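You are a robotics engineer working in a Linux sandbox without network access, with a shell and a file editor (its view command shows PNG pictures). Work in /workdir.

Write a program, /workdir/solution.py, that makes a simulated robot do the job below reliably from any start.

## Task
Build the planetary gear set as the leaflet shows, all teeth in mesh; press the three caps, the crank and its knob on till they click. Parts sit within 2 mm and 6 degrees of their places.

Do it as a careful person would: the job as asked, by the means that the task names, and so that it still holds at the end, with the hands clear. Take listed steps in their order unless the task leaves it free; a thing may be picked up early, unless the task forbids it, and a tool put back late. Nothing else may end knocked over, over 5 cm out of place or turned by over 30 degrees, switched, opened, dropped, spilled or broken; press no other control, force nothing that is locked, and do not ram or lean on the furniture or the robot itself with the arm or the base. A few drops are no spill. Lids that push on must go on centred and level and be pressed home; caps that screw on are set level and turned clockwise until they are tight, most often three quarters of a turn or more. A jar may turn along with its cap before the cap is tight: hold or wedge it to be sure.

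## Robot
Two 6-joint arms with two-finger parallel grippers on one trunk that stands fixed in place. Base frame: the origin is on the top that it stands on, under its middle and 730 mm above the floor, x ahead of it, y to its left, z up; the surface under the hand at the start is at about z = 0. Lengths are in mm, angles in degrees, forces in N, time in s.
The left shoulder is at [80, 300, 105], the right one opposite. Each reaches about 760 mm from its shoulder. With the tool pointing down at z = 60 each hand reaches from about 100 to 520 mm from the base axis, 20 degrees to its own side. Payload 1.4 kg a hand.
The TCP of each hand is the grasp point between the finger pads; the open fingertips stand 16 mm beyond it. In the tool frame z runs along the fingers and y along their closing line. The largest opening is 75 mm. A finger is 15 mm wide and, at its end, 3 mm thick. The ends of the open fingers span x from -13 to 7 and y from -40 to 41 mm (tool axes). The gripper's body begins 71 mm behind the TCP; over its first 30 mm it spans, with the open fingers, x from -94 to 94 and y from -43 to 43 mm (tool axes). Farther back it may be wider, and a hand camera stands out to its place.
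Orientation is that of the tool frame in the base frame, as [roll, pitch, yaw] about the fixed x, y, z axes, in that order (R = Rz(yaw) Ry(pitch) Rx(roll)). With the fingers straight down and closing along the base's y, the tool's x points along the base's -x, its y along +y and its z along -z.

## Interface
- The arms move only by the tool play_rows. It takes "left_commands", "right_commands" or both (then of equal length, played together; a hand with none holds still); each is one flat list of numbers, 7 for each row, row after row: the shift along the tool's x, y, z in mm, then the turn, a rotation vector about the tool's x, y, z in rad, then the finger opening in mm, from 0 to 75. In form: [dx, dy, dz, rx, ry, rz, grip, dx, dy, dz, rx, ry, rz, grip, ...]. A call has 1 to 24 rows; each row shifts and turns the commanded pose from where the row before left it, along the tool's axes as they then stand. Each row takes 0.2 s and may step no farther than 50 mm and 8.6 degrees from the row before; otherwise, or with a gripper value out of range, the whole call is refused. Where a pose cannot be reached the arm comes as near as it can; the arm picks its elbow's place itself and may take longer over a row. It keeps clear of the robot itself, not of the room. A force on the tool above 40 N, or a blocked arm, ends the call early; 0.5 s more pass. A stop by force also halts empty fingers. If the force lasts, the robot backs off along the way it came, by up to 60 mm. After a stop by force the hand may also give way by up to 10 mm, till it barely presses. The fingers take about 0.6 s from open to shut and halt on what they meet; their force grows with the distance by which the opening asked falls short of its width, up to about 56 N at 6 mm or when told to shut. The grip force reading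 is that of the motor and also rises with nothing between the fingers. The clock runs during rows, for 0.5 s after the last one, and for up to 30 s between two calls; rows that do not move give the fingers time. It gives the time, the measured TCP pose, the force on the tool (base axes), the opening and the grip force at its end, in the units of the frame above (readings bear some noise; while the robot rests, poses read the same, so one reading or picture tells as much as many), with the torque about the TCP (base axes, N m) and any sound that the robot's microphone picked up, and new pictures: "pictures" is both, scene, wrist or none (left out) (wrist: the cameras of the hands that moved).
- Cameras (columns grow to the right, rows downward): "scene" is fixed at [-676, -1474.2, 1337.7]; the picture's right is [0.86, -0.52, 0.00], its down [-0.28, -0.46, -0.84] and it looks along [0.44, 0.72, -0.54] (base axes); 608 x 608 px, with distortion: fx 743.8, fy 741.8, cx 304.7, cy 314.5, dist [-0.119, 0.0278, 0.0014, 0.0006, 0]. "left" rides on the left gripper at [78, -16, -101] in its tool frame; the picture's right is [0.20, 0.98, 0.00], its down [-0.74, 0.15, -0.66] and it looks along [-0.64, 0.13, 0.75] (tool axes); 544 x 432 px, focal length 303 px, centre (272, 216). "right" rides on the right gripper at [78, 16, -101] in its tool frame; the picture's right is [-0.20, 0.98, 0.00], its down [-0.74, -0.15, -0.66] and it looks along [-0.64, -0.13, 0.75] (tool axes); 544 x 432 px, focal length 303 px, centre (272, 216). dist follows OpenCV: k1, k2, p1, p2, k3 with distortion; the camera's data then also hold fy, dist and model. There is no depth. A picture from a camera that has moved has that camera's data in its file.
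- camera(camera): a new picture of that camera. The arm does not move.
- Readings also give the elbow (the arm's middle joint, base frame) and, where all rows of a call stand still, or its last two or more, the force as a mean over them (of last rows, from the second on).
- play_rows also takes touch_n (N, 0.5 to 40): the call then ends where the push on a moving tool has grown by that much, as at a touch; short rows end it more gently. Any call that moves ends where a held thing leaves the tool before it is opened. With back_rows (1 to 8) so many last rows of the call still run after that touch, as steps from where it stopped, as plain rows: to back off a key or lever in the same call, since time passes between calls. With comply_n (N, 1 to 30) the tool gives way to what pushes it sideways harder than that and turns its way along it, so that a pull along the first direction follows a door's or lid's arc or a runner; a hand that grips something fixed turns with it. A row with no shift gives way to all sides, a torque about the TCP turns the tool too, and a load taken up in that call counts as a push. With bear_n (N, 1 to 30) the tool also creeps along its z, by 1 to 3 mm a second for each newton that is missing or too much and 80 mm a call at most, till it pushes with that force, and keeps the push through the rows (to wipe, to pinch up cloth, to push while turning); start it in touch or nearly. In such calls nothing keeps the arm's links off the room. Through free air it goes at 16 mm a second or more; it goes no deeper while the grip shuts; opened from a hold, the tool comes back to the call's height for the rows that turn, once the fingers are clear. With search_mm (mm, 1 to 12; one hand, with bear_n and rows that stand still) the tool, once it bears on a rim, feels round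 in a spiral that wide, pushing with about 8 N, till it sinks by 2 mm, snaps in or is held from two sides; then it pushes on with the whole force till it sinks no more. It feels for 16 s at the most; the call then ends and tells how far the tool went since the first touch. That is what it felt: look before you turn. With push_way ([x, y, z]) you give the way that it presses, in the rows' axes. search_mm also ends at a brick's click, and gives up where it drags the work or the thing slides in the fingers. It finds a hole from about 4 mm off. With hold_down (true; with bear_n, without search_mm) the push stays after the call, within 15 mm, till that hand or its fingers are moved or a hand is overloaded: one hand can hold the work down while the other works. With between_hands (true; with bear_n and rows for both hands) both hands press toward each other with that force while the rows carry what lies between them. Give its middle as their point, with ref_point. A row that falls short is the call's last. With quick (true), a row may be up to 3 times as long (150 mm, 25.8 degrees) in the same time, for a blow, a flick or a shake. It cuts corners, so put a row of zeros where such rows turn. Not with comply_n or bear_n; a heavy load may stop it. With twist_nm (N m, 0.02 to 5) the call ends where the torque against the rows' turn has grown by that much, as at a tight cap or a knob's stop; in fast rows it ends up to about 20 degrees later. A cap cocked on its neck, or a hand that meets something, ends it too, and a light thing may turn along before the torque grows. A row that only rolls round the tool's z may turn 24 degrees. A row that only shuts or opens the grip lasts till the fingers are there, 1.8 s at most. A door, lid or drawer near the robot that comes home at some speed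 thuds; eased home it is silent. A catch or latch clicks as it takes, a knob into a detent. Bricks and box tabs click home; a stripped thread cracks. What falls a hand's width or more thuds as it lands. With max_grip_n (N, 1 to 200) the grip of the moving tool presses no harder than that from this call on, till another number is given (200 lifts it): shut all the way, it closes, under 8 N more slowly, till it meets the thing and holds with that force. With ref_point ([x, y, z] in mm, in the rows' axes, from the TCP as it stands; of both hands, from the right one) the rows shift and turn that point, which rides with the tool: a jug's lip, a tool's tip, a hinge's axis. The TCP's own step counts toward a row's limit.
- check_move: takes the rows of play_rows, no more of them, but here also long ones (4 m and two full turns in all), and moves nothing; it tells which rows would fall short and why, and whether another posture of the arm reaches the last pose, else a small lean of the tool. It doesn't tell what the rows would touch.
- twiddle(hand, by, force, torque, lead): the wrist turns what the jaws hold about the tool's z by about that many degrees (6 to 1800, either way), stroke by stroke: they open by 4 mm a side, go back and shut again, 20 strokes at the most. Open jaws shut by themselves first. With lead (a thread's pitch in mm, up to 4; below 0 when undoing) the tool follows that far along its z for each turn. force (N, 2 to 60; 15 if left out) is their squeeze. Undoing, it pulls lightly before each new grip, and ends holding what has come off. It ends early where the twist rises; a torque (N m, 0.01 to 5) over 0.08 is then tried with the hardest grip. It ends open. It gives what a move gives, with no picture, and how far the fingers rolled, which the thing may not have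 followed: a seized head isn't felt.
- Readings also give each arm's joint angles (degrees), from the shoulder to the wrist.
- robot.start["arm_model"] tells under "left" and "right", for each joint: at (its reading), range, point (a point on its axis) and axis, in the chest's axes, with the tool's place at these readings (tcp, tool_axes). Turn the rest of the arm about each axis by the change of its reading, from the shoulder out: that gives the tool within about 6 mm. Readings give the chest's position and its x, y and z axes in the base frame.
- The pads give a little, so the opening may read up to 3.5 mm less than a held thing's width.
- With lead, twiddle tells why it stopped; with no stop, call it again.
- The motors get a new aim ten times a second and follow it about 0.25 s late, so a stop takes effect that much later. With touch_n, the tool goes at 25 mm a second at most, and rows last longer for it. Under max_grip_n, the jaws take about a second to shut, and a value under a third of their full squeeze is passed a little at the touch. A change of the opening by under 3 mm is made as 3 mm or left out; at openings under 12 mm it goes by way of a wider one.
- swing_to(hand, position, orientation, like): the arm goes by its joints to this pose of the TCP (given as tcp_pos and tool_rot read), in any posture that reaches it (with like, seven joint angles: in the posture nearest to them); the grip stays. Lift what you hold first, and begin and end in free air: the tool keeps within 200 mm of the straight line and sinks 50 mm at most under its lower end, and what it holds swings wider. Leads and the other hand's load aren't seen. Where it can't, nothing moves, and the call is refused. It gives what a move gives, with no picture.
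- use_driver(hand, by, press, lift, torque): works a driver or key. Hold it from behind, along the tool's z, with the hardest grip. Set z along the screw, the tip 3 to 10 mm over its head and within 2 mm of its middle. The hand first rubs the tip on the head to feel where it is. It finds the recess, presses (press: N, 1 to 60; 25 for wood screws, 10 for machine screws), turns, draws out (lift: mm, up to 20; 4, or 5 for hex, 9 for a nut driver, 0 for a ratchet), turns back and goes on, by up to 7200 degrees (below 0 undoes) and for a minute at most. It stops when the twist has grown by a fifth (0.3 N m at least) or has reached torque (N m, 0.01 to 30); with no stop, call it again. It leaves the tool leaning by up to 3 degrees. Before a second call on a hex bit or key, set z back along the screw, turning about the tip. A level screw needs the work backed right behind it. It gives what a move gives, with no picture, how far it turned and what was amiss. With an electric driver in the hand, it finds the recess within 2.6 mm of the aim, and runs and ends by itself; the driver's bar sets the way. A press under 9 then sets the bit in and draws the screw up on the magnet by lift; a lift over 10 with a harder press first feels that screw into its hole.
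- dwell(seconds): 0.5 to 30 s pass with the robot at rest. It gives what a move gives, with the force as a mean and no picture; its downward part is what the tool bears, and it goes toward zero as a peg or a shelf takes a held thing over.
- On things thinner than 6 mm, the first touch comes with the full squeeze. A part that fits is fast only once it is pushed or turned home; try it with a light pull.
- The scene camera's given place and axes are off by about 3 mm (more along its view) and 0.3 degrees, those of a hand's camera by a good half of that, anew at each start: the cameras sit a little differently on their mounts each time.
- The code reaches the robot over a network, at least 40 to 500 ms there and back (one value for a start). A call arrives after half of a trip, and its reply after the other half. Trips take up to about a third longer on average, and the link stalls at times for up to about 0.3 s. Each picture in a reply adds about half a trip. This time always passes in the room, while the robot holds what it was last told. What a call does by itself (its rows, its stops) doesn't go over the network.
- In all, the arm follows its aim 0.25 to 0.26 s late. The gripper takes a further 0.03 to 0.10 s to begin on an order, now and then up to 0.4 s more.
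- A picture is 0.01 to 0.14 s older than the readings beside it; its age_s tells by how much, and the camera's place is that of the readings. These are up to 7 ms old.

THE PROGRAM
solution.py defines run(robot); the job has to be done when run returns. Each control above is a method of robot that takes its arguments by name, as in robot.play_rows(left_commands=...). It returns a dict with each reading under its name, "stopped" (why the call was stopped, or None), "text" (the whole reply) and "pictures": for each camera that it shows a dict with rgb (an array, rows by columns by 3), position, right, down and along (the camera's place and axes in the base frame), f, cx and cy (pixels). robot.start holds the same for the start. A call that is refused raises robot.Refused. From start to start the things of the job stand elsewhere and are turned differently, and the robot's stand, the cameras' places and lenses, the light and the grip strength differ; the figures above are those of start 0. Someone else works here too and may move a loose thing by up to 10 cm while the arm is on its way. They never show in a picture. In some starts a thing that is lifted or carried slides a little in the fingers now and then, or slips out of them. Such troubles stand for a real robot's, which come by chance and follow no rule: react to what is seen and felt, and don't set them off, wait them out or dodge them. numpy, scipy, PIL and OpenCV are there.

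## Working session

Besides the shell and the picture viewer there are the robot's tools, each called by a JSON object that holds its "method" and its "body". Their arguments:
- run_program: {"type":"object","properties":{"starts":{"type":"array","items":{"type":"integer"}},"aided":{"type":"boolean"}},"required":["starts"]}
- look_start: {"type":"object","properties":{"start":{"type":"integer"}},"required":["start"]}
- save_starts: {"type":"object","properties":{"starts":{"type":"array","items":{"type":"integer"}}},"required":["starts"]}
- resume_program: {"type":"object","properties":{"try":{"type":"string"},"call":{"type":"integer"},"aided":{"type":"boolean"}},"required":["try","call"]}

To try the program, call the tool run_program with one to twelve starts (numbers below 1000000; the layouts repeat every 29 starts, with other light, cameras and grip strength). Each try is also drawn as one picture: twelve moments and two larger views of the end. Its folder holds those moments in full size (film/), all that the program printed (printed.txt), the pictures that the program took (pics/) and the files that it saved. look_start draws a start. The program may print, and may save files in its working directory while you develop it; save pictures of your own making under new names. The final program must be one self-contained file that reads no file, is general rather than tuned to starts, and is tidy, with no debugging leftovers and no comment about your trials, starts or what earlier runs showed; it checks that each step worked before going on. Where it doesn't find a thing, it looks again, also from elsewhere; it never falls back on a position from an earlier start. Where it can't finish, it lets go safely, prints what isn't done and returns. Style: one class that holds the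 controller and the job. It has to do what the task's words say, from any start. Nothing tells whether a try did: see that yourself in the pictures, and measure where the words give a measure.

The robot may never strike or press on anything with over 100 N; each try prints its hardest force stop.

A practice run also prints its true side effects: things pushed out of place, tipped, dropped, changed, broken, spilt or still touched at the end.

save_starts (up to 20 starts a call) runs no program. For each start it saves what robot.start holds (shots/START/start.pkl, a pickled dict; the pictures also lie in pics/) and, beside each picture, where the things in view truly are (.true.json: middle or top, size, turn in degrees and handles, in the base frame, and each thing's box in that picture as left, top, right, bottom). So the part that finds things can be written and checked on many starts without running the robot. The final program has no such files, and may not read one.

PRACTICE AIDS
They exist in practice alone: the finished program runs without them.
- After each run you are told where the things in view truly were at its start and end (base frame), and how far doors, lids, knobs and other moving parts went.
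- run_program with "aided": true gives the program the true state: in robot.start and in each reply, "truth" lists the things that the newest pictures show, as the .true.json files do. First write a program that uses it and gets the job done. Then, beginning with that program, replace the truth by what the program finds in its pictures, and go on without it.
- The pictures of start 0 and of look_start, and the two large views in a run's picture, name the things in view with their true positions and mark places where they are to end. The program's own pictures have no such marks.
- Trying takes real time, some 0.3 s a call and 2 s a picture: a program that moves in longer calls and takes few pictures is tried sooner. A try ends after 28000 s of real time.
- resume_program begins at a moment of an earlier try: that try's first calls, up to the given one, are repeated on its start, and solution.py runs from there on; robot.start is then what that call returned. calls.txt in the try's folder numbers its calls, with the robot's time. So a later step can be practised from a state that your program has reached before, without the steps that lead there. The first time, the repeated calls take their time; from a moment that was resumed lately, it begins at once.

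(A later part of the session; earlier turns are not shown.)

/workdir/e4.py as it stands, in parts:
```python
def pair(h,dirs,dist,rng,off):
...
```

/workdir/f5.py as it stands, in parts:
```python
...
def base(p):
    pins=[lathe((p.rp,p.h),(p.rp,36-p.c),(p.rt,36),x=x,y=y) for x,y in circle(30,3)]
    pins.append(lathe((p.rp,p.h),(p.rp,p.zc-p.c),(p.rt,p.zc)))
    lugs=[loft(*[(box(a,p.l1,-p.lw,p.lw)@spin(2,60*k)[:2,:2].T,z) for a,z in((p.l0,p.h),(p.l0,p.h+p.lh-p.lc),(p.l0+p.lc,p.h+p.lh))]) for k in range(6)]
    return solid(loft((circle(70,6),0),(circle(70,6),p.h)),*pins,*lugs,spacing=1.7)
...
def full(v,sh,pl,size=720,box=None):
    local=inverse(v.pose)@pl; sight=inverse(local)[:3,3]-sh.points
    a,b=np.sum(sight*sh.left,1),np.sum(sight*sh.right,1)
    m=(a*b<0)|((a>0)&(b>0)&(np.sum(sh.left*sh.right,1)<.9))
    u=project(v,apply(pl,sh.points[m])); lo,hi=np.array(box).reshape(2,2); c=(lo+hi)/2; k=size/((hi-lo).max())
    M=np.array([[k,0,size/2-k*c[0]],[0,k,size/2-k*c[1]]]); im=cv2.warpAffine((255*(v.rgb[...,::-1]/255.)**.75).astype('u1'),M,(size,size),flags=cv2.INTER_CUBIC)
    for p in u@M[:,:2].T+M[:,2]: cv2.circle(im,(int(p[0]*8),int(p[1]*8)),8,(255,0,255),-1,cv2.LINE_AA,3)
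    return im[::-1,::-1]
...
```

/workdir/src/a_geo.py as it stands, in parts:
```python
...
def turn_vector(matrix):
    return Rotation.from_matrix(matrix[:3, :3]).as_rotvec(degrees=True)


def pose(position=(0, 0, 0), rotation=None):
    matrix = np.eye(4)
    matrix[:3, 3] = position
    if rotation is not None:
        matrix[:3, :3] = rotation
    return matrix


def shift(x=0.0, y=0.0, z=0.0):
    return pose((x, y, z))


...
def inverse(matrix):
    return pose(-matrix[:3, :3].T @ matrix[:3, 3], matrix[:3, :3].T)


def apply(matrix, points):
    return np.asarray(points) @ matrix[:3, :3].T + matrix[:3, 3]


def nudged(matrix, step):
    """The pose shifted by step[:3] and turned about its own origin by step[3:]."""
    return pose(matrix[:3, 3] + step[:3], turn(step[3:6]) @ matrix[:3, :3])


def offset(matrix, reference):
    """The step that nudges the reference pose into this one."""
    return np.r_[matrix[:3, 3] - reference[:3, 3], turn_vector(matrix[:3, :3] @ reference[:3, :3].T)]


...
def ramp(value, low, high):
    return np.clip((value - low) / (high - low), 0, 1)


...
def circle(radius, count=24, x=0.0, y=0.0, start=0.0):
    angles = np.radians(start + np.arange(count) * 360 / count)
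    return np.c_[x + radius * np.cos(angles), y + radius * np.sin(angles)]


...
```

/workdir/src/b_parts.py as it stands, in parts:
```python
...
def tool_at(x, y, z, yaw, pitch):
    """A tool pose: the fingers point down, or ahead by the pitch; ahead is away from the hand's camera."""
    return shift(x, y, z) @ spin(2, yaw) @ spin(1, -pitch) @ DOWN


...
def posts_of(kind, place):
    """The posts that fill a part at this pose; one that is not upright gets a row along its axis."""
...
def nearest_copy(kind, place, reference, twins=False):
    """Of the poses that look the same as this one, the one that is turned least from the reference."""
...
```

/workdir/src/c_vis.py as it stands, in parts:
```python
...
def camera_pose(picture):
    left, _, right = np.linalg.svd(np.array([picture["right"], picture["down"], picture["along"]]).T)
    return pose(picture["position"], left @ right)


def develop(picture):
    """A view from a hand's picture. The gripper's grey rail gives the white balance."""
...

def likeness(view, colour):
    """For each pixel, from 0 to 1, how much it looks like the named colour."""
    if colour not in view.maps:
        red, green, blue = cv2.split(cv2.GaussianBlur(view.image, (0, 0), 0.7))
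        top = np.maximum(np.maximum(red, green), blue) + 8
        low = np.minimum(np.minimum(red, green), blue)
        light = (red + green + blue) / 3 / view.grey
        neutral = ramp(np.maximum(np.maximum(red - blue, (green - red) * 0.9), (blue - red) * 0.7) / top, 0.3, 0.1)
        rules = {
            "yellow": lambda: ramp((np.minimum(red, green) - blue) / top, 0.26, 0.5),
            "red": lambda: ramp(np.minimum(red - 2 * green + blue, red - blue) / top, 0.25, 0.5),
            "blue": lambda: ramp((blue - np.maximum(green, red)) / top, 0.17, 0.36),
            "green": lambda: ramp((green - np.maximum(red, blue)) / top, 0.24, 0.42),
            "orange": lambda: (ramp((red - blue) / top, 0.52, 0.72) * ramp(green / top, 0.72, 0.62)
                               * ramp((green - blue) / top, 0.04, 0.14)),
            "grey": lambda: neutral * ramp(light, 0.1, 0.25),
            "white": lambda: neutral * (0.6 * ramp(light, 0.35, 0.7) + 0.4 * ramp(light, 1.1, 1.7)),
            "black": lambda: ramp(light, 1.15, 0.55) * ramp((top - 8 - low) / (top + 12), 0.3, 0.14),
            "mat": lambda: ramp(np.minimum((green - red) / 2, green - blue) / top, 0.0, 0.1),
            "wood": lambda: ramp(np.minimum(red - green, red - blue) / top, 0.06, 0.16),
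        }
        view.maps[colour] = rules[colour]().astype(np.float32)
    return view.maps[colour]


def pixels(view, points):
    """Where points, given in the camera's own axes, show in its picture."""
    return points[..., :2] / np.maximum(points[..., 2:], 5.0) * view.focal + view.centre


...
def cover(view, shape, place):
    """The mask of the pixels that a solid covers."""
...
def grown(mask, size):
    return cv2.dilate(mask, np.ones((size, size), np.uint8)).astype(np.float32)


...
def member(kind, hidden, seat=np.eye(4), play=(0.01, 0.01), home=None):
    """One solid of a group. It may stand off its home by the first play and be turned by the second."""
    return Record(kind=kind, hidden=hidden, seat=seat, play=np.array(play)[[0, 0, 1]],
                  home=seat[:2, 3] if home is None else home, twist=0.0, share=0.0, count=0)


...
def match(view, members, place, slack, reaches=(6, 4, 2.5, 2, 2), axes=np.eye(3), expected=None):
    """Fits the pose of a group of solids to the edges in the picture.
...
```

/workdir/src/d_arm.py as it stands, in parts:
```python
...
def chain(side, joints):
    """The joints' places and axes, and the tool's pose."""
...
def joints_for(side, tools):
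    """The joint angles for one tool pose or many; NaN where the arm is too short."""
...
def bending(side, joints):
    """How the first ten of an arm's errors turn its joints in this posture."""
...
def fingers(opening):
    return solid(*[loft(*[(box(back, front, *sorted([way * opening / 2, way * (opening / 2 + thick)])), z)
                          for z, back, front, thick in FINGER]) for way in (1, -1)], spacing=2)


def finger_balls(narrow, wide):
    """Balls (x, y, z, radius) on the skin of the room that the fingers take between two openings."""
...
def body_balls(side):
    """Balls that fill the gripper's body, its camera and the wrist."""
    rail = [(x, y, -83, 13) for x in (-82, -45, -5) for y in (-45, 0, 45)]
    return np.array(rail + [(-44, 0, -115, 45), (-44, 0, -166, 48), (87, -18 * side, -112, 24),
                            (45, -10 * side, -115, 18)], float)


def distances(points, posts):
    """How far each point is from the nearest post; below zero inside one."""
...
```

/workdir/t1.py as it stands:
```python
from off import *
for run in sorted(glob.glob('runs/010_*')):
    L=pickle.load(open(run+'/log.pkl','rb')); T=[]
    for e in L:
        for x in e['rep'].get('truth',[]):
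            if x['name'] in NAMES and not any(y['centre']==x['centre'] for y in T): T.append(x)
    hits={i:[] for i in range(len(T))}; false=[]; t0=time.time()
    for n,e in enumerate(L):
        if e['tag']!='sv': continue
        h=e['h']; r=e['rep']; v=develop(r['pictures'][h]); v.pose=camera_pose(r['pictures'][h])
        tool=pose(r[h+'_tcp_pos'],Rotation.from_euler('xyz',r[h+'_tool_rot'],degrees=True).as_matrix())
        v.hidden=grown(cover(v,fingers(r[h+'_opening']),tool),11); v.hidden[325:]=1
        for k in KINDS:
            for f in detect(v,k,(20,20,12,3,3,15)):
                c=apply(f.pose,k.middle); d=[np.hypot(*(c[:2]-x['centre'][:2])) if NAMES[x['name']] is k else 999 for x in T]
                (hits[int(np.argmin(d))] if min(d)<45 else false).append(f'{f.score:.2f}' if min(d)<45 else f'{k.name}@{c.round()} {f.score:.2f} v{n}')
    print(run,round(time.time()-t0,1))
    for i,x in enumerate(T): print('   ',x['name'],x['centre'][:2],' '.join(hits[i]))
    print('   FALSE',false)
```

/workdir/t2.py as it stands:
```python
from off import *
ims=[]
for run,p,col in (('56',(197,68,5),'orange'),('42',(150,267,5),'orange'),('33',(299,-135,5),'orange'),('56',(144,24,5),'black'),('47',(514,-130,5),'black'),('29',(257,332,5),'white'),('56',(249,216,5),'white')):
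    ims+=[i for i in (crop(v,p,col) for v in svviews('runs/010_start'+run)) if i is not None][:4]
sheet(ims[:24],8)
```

View /workdir/v/a.png

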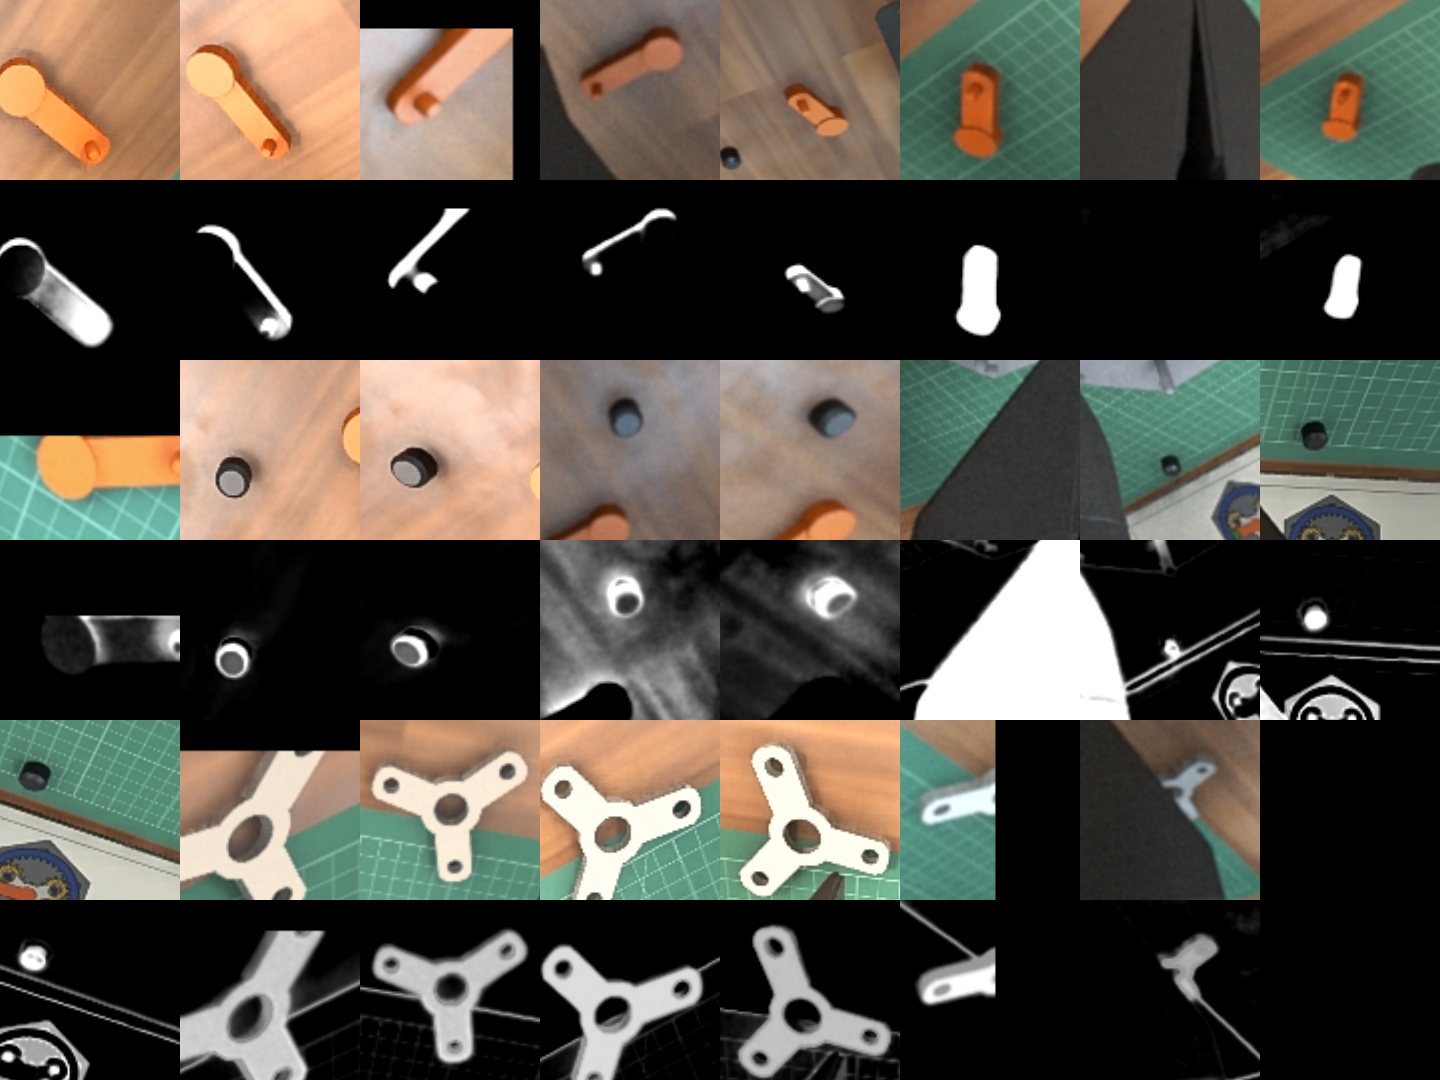

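```bash
cd /workdir && python - <<'EOF'
s=open('/workdir/src/c_vis.py').read()
a=s.index('def likeness'); b=s.index('def pixels')
s=s[:a]+'''def backdrop(view):
    """The picture with all small things taken out: the colour of the table around each pixel."""
    if "backdrop" not in view.maps:
        size = view.image.shape[1::-1]
        small = cv2.resize(view.image, None, fx=0.25, fy=0.25, interpolation=cv2.INTER_AREA)
        hidden = cv2.resize(view.hidden, small.shape[1::-1], interpolation=cv2.INTER_AREA) > 0
        small = small[tuple(ndimage.distance_transform_edt(hidden, return_distances=False, return_indices=True))]
        window = 2 * int(np.clip(7.5 * view.focal[0] / view.pose[2, 3], 7, 18)) + 1
        view.maps["backdrop"] = cv2.resize(cv2.medianBlur(np.clip(small, 0, 255).astype(np.uint8), window),
                                           size).astype(np.float32)
    return view.maps["backdrop"]


def likeness(view, colour):
    """For each pixel, from 0 to 1, how much it looks like the named colour, also under glare."""
    if colour not in view.maps:
        image, table = cv2.GaussianBlur(view.image, (0, 0), 0.7), backdrop(view)
        red, green, blue = cv2.split(image)
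        top = np.maximum(np.maximum(red, green), blue) + 8
        low = np.minimum(np.minimum(red, green), blue)
        light = (red + green + blue) / 3 / view.grey
        neutral = ramp(np.maximum(np.maximum(red - blue, (green - red) * 0.9), (blue - red) * 0.7) / top, 0.3, 0.1)

        def orange():
            warmth, behind = (shades @ np.float32([0.5, 0.5, -1]) for shades in (image, table))
            hue = (red - green) / np.maximum(red - blue, 5)
            plain = ramp((red - blue) / top, 0.62, 0.78)
            standing_out = ramp((warmth - 1.15 * np.maximum(behind, 0)) / top, 0.02, 0.11)
            return (np.maximum(plain, standing_out * ramp((red - blue) / top, 0.25, 0.4))
                    * ramp(hue, 0.26, 0.38) * ramp(hue, 0.95, 0.85))

        def black():
            hue = table - table.mean(axis=2, keepdims=True)
            strength = np.linalg.norm(hue, axis=2) + 1e-3
            brightest = table.max(axis=2) + 8
            darkness = np.take_along_axis(image, table.argmax(axis=2)[..., None], 2)[..., 0] / brightest
            tinted = np.sum(image * hue, axis=2) / strength / top / (strength / brightest + 0.06)
            own = ramp((top - 8 - low) / (top + 12), 0.5, 0.35)
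            return np.maximum(ramp(darkness, 0.88, 0.62) * ramp(tinted, 0.75, 0.35), ramp(light, 0.4, 0.2)) * own

        rules = {
            "yellow": lambda: ramp((np.minimum(red, green) - blue) / top, 0.26, 0.5),
            "red": lambda: ramp(np.minimum(red - 2 * green + blue, red - blue) / top, 0.25, 0.5),
            "blue": lambda: ramp((blue - np.maximum(green, red)) / top, 0.17, 0.36),
            "green": lambda: ramp((green - np.maximum(red, blue)) / top, 0.24, 0.42),
            "orange": orange,
            "grey": lambda: neutral * ramp(light, 0.1, 0.25),
            "white": lambda: neutral * (0.6 * ramp(light, 0.35, 0.7) + 0.4 * ramp(light, 1.1, 1.7)),
            "black": black,
            "mat": lambda: ramp(np.minimum((green - red) / 2, green - blue) / top, 0.0, 0.1),
            "wood": lambda: ramp(np.minimum(red - green, red - blue) / top, 0.06, 0.16),
        }
        view.maps[colour] = rules[colour]().astype(np.float32)
    return view.maps[colour]


'''+s[b:]
open('/workdir/src/c_vis.py','w').write(s)
EOF
python t2.py; python t1.py | grep -E "runs|cap \[|crank arm"
```

```text
runs/010_start29 10.3
    pin cap [231.0, 245.0] 0.78 0.72 0.82 0.78
    pin cap [430.0, 191.0] 0.85 0.73 0.80 0.68
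    pin cap [351.0, 293.0] 0.78 0.80 0.78 0.71 0.61
    crank arm [399.0, -36.0] 0.95 0.89 0.84 0.85 0.87
runs/010_start33 6.3
    pin cap [514.0, -69.0] 0.77 0.74
    pin cap [280.0, 37.0] 0.75 0.68 0.74 0.72
    pin cap [218.0, -22.0] 0.77 0.69 0.87 0.75 0.81
    crank arm [299.0, -135.0] 0.95 0.97 0.92 0.90
runs/010_start41 6.6
    pin cap [492.0, -91.0] 0.62 0.81 0.69 0.66
    pin cap [158.0, -33.0] 0.76 0.78 0.78 0.81
    pin cap [233.0, 121.0] 0.72 0.63 0.72 0.72 0.65
    crank arm [528.0, -223.0] 0.87 0.90 0.71
runs/010_start42 6.3
    pin cap [202.0, 191.0] 0.74 0.78 0.75 0.83
    pin cap [218.0, 288.0] 0.88 0.74 0.66
    pin cap [201.0, 454.0] 0.88
    crank arm [150.0, 267.0] 0.78
runs/010_start47 7.9
    pin cap [514.0, -130.0] 0.75 0.68
    pin cap [233.0, 222.0] 0.69 0.70 0.78 0.66
    pin cap [246.0, 9.0] 0.75 0.69 0.69 0.77 0.77 0.77
    crank arm [595.0, -300.0] 0.90
runs/010_start56 7.4
    pin cap [144.0, 24.0] 0.80 0.80 0.78 0.86
    pin cap [510.0, 180.0] 0.86 0.74 0.76
    pin cap [339.0, -165.0] 0.82 0.84 0.71
    crank arm [197.0, 68.0] 0.85 0.83 0.76 0.86 0.91
```

View /workdir/v/a.png

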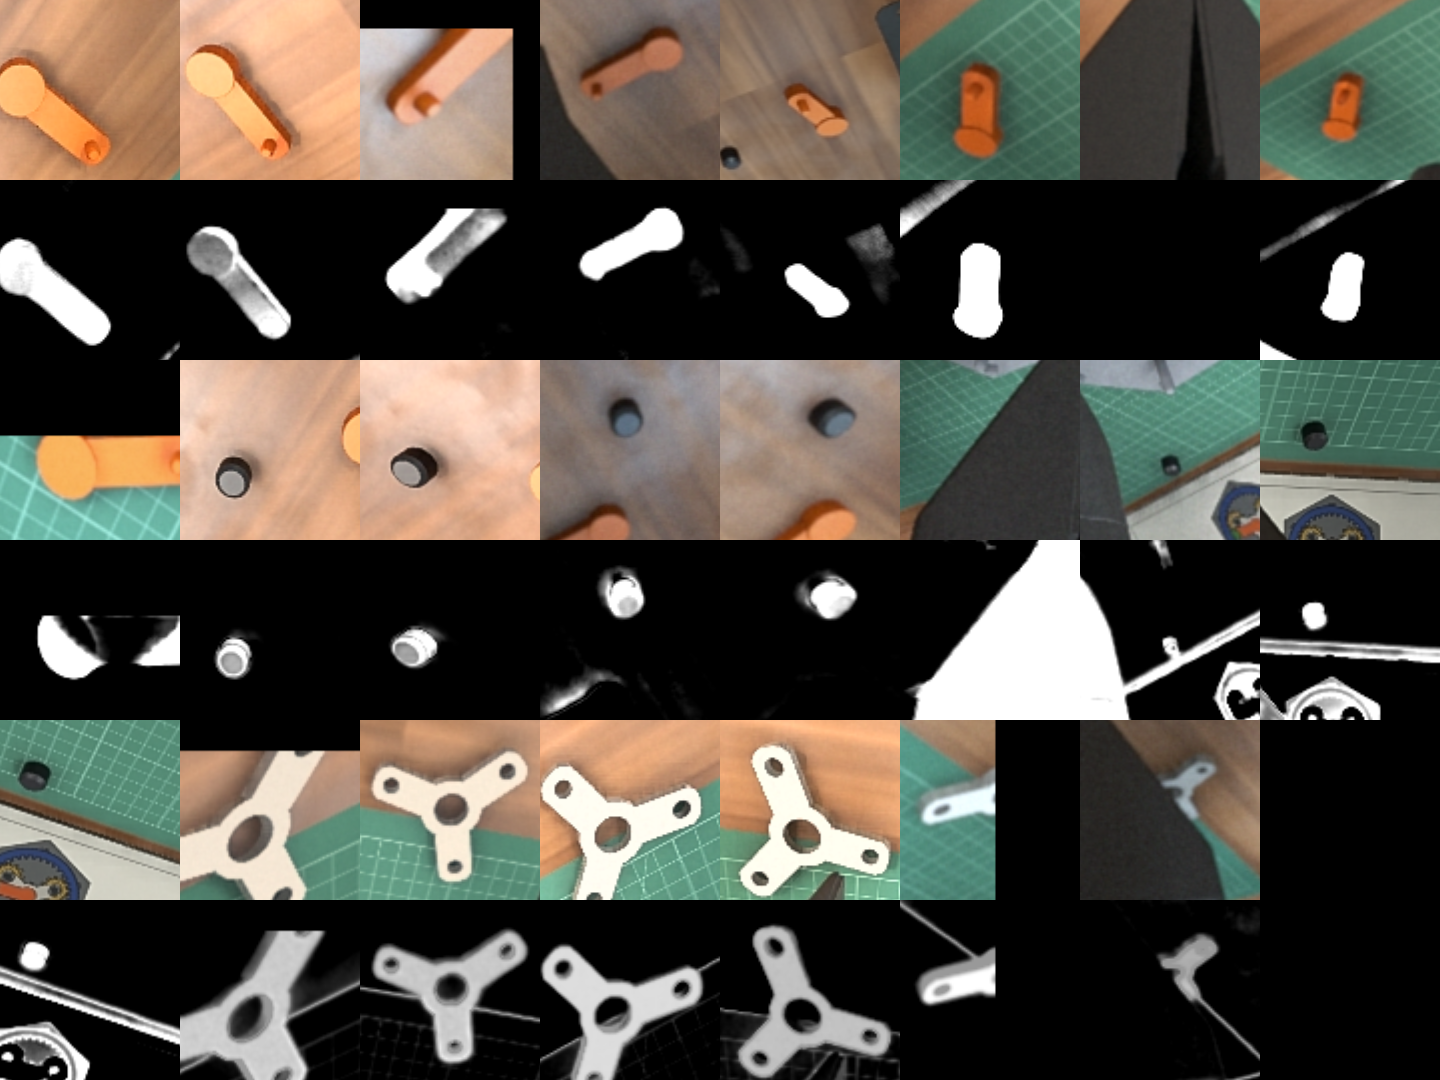

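```bash
cd /workdir && python - <<'EOF'
s=open('/workdir/src/c_vis.py').read()
s=s.replace('''            "black": black,
''','''            "black": black,
            "finger": lambda: ramp(light, 1.15, 0.55) * ramp((top - 8 - low) / (top + 12), 0.3, 0.14),
''')
open('/workdir/src/c_vis.py','w').write(s)
EOF
cat > src/e_job.py <<'EOF'
# ---------------------------------------------------------------- the job

LIFT = 45.0
CELL, GRID_START, GRID_SIZE = 8.0, np.array([-80, -720, 0]), (112, 181, 42)
# The robot's own mast and shoulders.
ROBOT_POSTS = np.array([(0, 0, 0, 60, 800), (60, 300, 0, 72, 220), (60, -300, 0, 72, 220)], float)
# Postures to look from: distance and bearing from the shoulder (outward above zero), and the opening.
OUTLOOKS = [(300, 12, 75), (335, -15, 0), (335, -42, 0), (270, -66, 0), (200, -42, 75), (135, -8, 0), (230, 35, 75)]
PARKING = (230, 35)


class Setback(Exception):
    """A step did not work out; the job may go on from a new look."""


class GearBuilder:
    """Surveys the table, then fetches, fits and checks the parts one by one."""

    def __init__(self, robot):
        self.robot = robot
        self.arms = [Record(name=name, side=side, errors=np.zeros(len(ERROR_SPREAD)), grip=75.0, held=None,
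                            parked=False) for name, side in SIDES.items()]
        self.take_readings(robot.start)
        for arm in self.arms:
            arm.mount = arm.given_mount = inverse(arm.read) @ camera_pose(robot.start["pictures"][arm.name])
        self.base = None
        self.loose, self.fitted, self.sightings, self.shunned = [], [], [], []
        self.room = np.full(GRID_SIZE, 500.0)
        self.surveys = 0

    # ------------------------------------------------------------ moving

    def take_readings(self, reply):
        self.reply = reply
        for arm in self.arms:
            rotation = Rotation.from_euler("xyz", reply[f"{arm.name}_tool_rot"], degrees=True).as_matrix()
            arm.read, arm.opening = pose(reply[f"{arm.name}_tcp_pos"], rotation), reply[f"{arm.name}_opening"]
            arm.force = np.array(reply[f"{arm.name}_wrist_force"])

    def tool(self, arm, joints=None):
        """Where the tool truly is, now or at these joint readings."""
        joints = joints_for(arm.side, arm.read) if joints is None else joints
        return shift(*arm.errors[10:]) @ chain(arm.side, joints + bending(arm.side, joints) @ arm.errors[:10])[2]

    def joints_to_read(self, arm, tool):
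        """The joint readings at which the tool is truly at this pose."""
        joints = true = joints_for(arm.side, shift(*-arm.errors[10:]) @ tool)
        if np.isnan(true).any():
            raise Setback(f"a pose is beyond the {arm.name} arm")
        for _ in range(2):
            joints = true - bending(arm.side, joints) @ arm.errors[:10]
        return joints

    def play(self, arm, path, **options):
        """Moves the tool through poses, given as they would read; tells why it stopped, if it did.

        The rows are steps from the pose that is read now, so each move makes up for the lag of the last.
        """
        steps = [inverse(before) @ after for before, after in zip([arm.read] + path, path)]
        rows = [np.r_[step[:3, 3], np.radians(turn_vector(step)), arm.grip] for step in steps]
        for first in range(0, len(rows), 24):
            commands = {f"{arm.name}_commands": np.concatenate(rows[first:first + 24]).tolist()}
            self.take_readings(self.robot.play_rows(**commands, **options))
            if self.reply["stopped"] or "out of reach" in self.reply["text"]:
                return self.reply["stopped"] or "out of reach"
        return None

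    def glide(self, arm, tool, stride=10.0, **options):
        """Moves the tool straight to a true pose."""
        step = offset(chain(arm.side, self.joints_to_read(arm, tool))[2], arm.read)
        count = math.ceil(max(np.linalg.norm(step[:3]) / stride, np.linalg.norm(step[3:]) / 4, 1))
        return self.play(arm, [nudged(arm.read, step * (k + 1) / count) for k in range(count)], **options)

    def settle(self, arm, tool, tolerance=0.5):
        """Corrects the lag of the soft joints until the tool is at a true pose."""
        for _ in range(8):
            now = self.tool(arm)
            step = offset(tool, now)
            if math.hypot(*step[:2]) < tolerance and abs(step[2]) < 2 * tolerance and np.linalg.norm(step[3:]) < 0.6:
                return
            if self.glide(arm, nudged(now, step if np.linalg.norm(step[:3]) > 2.5 else 0.75 * step)):
                raise Setback(f"the {arm.name} hand was stopped")

    def set_grip(self, arm, opening, force=200):
        arm.grip = float(np.clip(opening, 0, 75))
        self.play(arm, [arm.read], max_grip_n=force)

    def rise(self, arm, height):
        """Lifts the tool straight up, as far toward that height as the arm allows."""
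        now = self.tool(arm)
        for share in (1, 0.8, 0.6, 0.4, 0.2):
            if self.margins(arm, shift(z=share * height) @ now).min() > 0:
                return self.glide(arm, shift(z=share * height) @ now, 8)
        return None

    def travel(self, arm, joints):
        """Takes the arm to these joint readings by the lowest way that is clear; the other arm parks first."""
        for other in self.arms:
            if other is not arm and self.surveys:
                self.park(other)
        arm.parked = False
        ends, posts = (joints_for(arm.side, arm.read), joints), self.posts(arm.held)
        wanted = min(14, *self.clearance(arm, ends, posts) - 1)
        routes = [np.array(start + end[::-1]) for start in self.ways_out(arm, ends[0])
                  for end in self.ways_out(arm, ends[1])]
        lengths = [np.cumsum(np.r_[0, np.abs(np.diff(route, axis=0) * [1.3, 1.3, 1.3, 1, 1, 0.7]).max(axis=1) + 1e-6])
                   for route in routes]
        best, best_gap = None, -np.inf
        for route, length in sorted(zip(routes, lengths), key=lambda pair: pair[1][-1]):
            count = math.ceil(length[-1] / (2.6 if arm.held else 3.4)) + 1
            share = np.arange(1, count + 1) / count
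            along = length[-1] * (share - 0.4 * np.sin(2 * np.pi * share) / (2 * np.pi))
            postures = np.array([np.interp(along, length, column) for column in route.T]).T
            gap = self.clearance(arm, postures, posts).min()
            if gap > best_gap:
                best, best_gap = postures, gap
            if gap >= wanted:
                break
        stopped = self.play(arm, [chain(arm.side, posture)[2] for posture in best])
        if stopped:
            self.shunned.append((arm, self.tool(arm, joints)))
            raise Setback(f"the {arm.name} arm did not get there ({stopped})")

    def ways_out(self, arm, joints):
        """Ways from a posture up into free air, as lists of postures."""
        ways = [[joints]]
        higher = joints_for(arm.side, shift(z=30) @ chain(arm.side, joints)[2])
        if np.all((higher > LOWEST + 1) & (higher < HIGHEST - 1)):
            ways.append([joints, higher])
        drawn_in = np.r_[joints[0], 0, 93, 80, 90, joints[5]]
        return ways + [ways[-1] + [ways[-1][-1] + share * (drawn_in - ways[-1][-1])] for share in (0.25, 0.55, 1)]

    def outlook(self, arm, distance, bearing, yaw=0):
        """The joint readings that hold the hand high over the table, its camera looking down and ahead."""
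        x, y = circle(distance, 1, 60, 300, bearing)[0]
        tool = tool_at(x, arm.side * y, 160, arm.side * (bearing + yaw), distance / 28 - 5)
        return joints_for(arm.side, tool)

    def park(self, arm):
        if not arm.parked:
            arm.parked = True
            self.travel(arm, self.outlook(arm, *PARKING))
            arm.parked = True

    # ------------------------------------------------------------ keeping clear

    def posts(self, without=None):
        parts = [self.base] * (self.base is not None) + self.fitted + self.loose
        return np.vstack([ROBOT_POSTS] + [posts_of(part.kind, self.place_of(part))
                                          for part in parts if part is not without])

    def place_of(self, part):
        return self.base.pose @ part.seat if any(part is other for other in self.fitted) else part.pose

    def gaps(self, tools, balls, posts):
        """For each tool pose, how far the balls stay from the table and the posts, and from all else."""
        points = np.einsum("nij,bj->nbi", tools[:, :3, :3], balls[:, :3]) + tools[:, None, :3, 3]
        low, high = points.min(axis=(0, 1))[:2], points.max(axis=(0, 1))[:2]
        reach = (posts[:, 2] + posts[:, 3] + balls[:, 3].max() + 30)[:, None]
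        near = np.all((posts[:, :2] > low - reach) & (posts[:, :2] < high + reach), axis=1)
        hard = np.minimum(points[..., 2], distances(points, posts[near]) if near.any() else np.inf)
        soft = ndimage.map_coordinates(self.room, np.moveaxis((points - GRID_START) / CELL, -1, 0), order=1,
                                       mode="nearest")
        return (hard - balls[:, 3]).min(axis=1), (soft - balls[:, 3]).min(axis=1)

    def clearance(self, arm, postures, posts):
        """How far the hand and its load stay from everything, in each of these postures."""
        balls = [finger_balls(*sorted([arm.opening, max(arm.grip, arm.opening * (arm.held is not None))])),
                 body_balls(arm.side)]
        if arm.held:
            points = arm.held.kind.shape.points
            balls.append(np.pad(apply(arm.in_hand, points[::max(1, len(points) // 70)]), ((0, 0), (0, 1))))
        return np.minimum(*self.gaps(np.array([self.tool(arm, posture) for posture in postures]),
                                     np.vstack(balls), posts))

    def margins(self, arm, tools):
        """How far each joint stays from its ends at these true tool poses."""
        joints = joints_for(arm.side, shift(*-arm.errors[10:]) @ tools) - arm.errors[:6]
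        return np.nan_to_num(np.minimum(joints - LOWEST, HIGHEST - joints), nan=-99)

    def effort(self, arm, tools, openings, lift, posts):
        """The cost of working at each tool pose, coming from so far above it; infinite where it can't be done."""
        shape, tools = tools.shape[:-2], tools.reshape(-1, 4, 4)
        margins = np.minimum(self.margins(arm, tools), self.margins(arm, shift(z=lift) @ tools))
        usable = (margins.min(axis=1) > 2.5) & (np.abs(tools[:, 2, 1]) < 0.15) & (tools[:, 2, 2] < -0.3)
        cost, tools = np.full(len(tools), np.inf), tools[usable]
        if len(tools):
            tips, tips_room = self.gaps(tools, finger_balls(*openings), posts)
            body, body_room = self.gaps(tools, body_balls(arm.side), posts)
            room = np.minimum(tips_room, body_room)
            total = ((np.degrees(np.arccos(np.minimum(-tools[:, 2, 2], 1))) / 22) ** 2
                     + 4 * ramp((margins[usable] * [1, 1, 1, 2.5, 1, 1]).min(axis=1), 16, 2) ** 2
                     + 2 * ramp(tips, 3, 0.5) ** 2 + 6 * ramp(body, 22, 2) ** 2 + (np.maximum(22 - room, 0) / 7) ** 2)
            for other, tool in self.shunned:
                apart = (np.linalg.norm(tools[:, :3, 3] - tool[:3, 3], axis=1) / 80
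                         + np.linalg.norm(tools[:, :3, :3] - tool[:3, :3], axis=(1, 2)) / 0.9)
                total += 5 * (other is arm) * ramp(apart, 1.5, 0.5)
            cost[usable] = np.where((tips > 0.3) & (body > 2), total, np.inf)
        return cost.reshape(shape)

    # ------------------------------------------------------------ looking

    def look(self, arm):
        picture = self.robot.camera(camera=arm.name)["pictures"][arm.name]
        arm.read = camera_pose(picture) @ inverse(arm.given_mount)
        view = develop(picture)
        view.arm, view.joints, view.opening = arm, joints_for(arm.side, arm.read), arm.opening
        self.aim(view)
        return view

    def aim(self, view):
        """Gives a view its pose by the newest calibration, and the mask of what the hand hides in it."""
        view.tool = self.tool(view.arm, view.joints)
        view.pose = view.tool @ view.arm.mount
        mask = cover(view, fingers(view.opening), view.tool)
        view.hidden = grown(mask, 5)
        view.hidden[250:] = grown(mask, 15)[250:]
        view.hidden[325:] = 1

    def calibrate_mount(self, arm, views):
        """Finds how the camera truly sits on the hand, from the fingers' outlines."""
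        steps = []
        for view in views:
            hand = Record(shape=fingers(view.opening), colour="finger")
            below = np.zeros_like(view.hidden)
            below[290:] = 1
            fit = match(view, [member(hand, below)], view.tool, (2, 2, 2, 0.2, 0.2, 0.2), (10, 6, 4, 2.5, 2, 2))
            if fit and fit.share > 0.5 and view.opening > 50:
                steps.append(offset(inverse(fit.pose) @ view.pose, arm.mount))
        if steps:
            arm.mount = nudged(arm.mount, np.median(steps, axis=0))

    def sight(self, view, mark, fit, period):
        """Keeps a fit of something that stands on the table, to calibrate the arms by."""
        seen = nudged(fit.pose, np.linalg.solve(fit.information + np.diag([15.0] * 3 + [8] * 3) ** 2 * 0
                                                + np.diag([15.0 ** -2] * 3 + [8.0 ** -2] * 3), fit.pull))
        lever = np.eye(6)
        lever[:3, 3:] = np.radians(np.cross(np.eye(3), seen[:3, 3] - view.tool[:3, 3] - [0, 0, 150])).T
        noise = lever @ np.diag([0.4, 0.4, 0.4, 0.15, 0.15, 0.15]) ** 2 @ lever.T
        noise += np.diag([0, 0, 0, 0.2, 0.2, 0.2 if period > 30 else 100]) ** 2
        self.sightings.append(Record(arm=view.arm, joints=view.joints, bending=bending(view.arm.side, view.joints),
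                                     mark=mark, relative=inverse(view.pose) @ seen,
                                     information=np.linalg.solve(np.eye(6) + fit.information @ noise, fit.information)))

    def calibrate(self):
        """Solves for the arms' errors and the marks' places that explain all sightings best."""
        marks = {id(sighting.mark): sighting.mark for sighting in self.sightings}
        count = len(ERROR_SPREAD)
        columns = {key: 2 * count + 3 * index + np.arange(3) for index, key in enumerate(marks)}
        for softness in (400, 40, 12):
            stiffness = np.r_[np.tile(ERROR_SPREAD ** -2.0, 2), np.full(3 * len(marks), 1e-3)]
            normal = np.diag(stiffness)
            right = -stiffness * np.r_[self.arms[0].errors, self.arms[1].errors, np.zeros(3 * len(marks))]
            for sighting in self.sightings:
                arm = sighting.arm
                places, axes, tool = chain(arm.side, sighting.joints + sighting.bending @ arm.errors[:10])
                seen = tool @ arm.mount @ sighting.relative
                twists = np.c_[np.radians(np.cross(axes, seen[:3, 3] - places)), axes].T
                slopes = np.c_[twists @ sighting.bending, np.eye(6)[:, :3], -np.eye(6)[:, [0, 1, 5]]]
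                miss = offset(sighting.mark.pose, shift(*arm.errors[10:]) @ seen)
                weight = sighting.information / (1 + miss @ sighting.information @ miss / softness)
                index = np.r_[count * (arm is self.arms[1]) + np.arange(count), columns[id(sighting.mark)]]
                normal[np.ix_(index, index)] += slopes.T @ weight @ slopes
                right[index] += slopes.T @ weight @ miss
            step = np.linalg.solve(normal, right)
            for arm, change in zip(self.arms, step[:2 * count].reshape(2, -1)):
                arm.errors = arm.errors + change
            for key, mark in marks.items():
                x, y, yaw = step[columns[key]]
                mark.pose = nudged(mark.pose, np.array([x, y, 0, 0, 0, yaw]))

    def note(self, view, kind, fit, gate, slack):
        """Enters a fit in the list of loose parts, as a known part within the gate or as a new one."""
        middle = apply(fit.pose, kind.middle)
        known = [(np.linalg.norm(apply(part.pose, kind.middle) - middle), part)
                 for part in self.loose if part.kind is kind]
        distance, part = min(known, key=lambda pair: pair[0], default=(np.inf, None))
        if distance > gate:
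            part = Record(kind=kind, pose=at_rest(kind, fit.pose), mark=None, score=0.0,
                          evidence=np.zeros(len(kind.twins)))
            self.loose.append(part)
        start = nearest_copy(kind, fit.pose, part.pose, twins=True)
        again = match(view, [member(kind, view.hidden)], start, slack, (2.5, 2), expected=at_rest(kind, start))
        if again:
            part.score += fit.score ** 2
            self.weigh_twins(view, part, again.pose, view.hidden)
            part.mark = part.mark or Record(pose=at_rest(kind, again.pose))
            if fit.score > 0.55:
                self.sight(view, part.mark, again, kind.period)
            part.relative = inverse(view.pose) @ again.pose
        return part
EOF
echo
```

```text
(no output)
```

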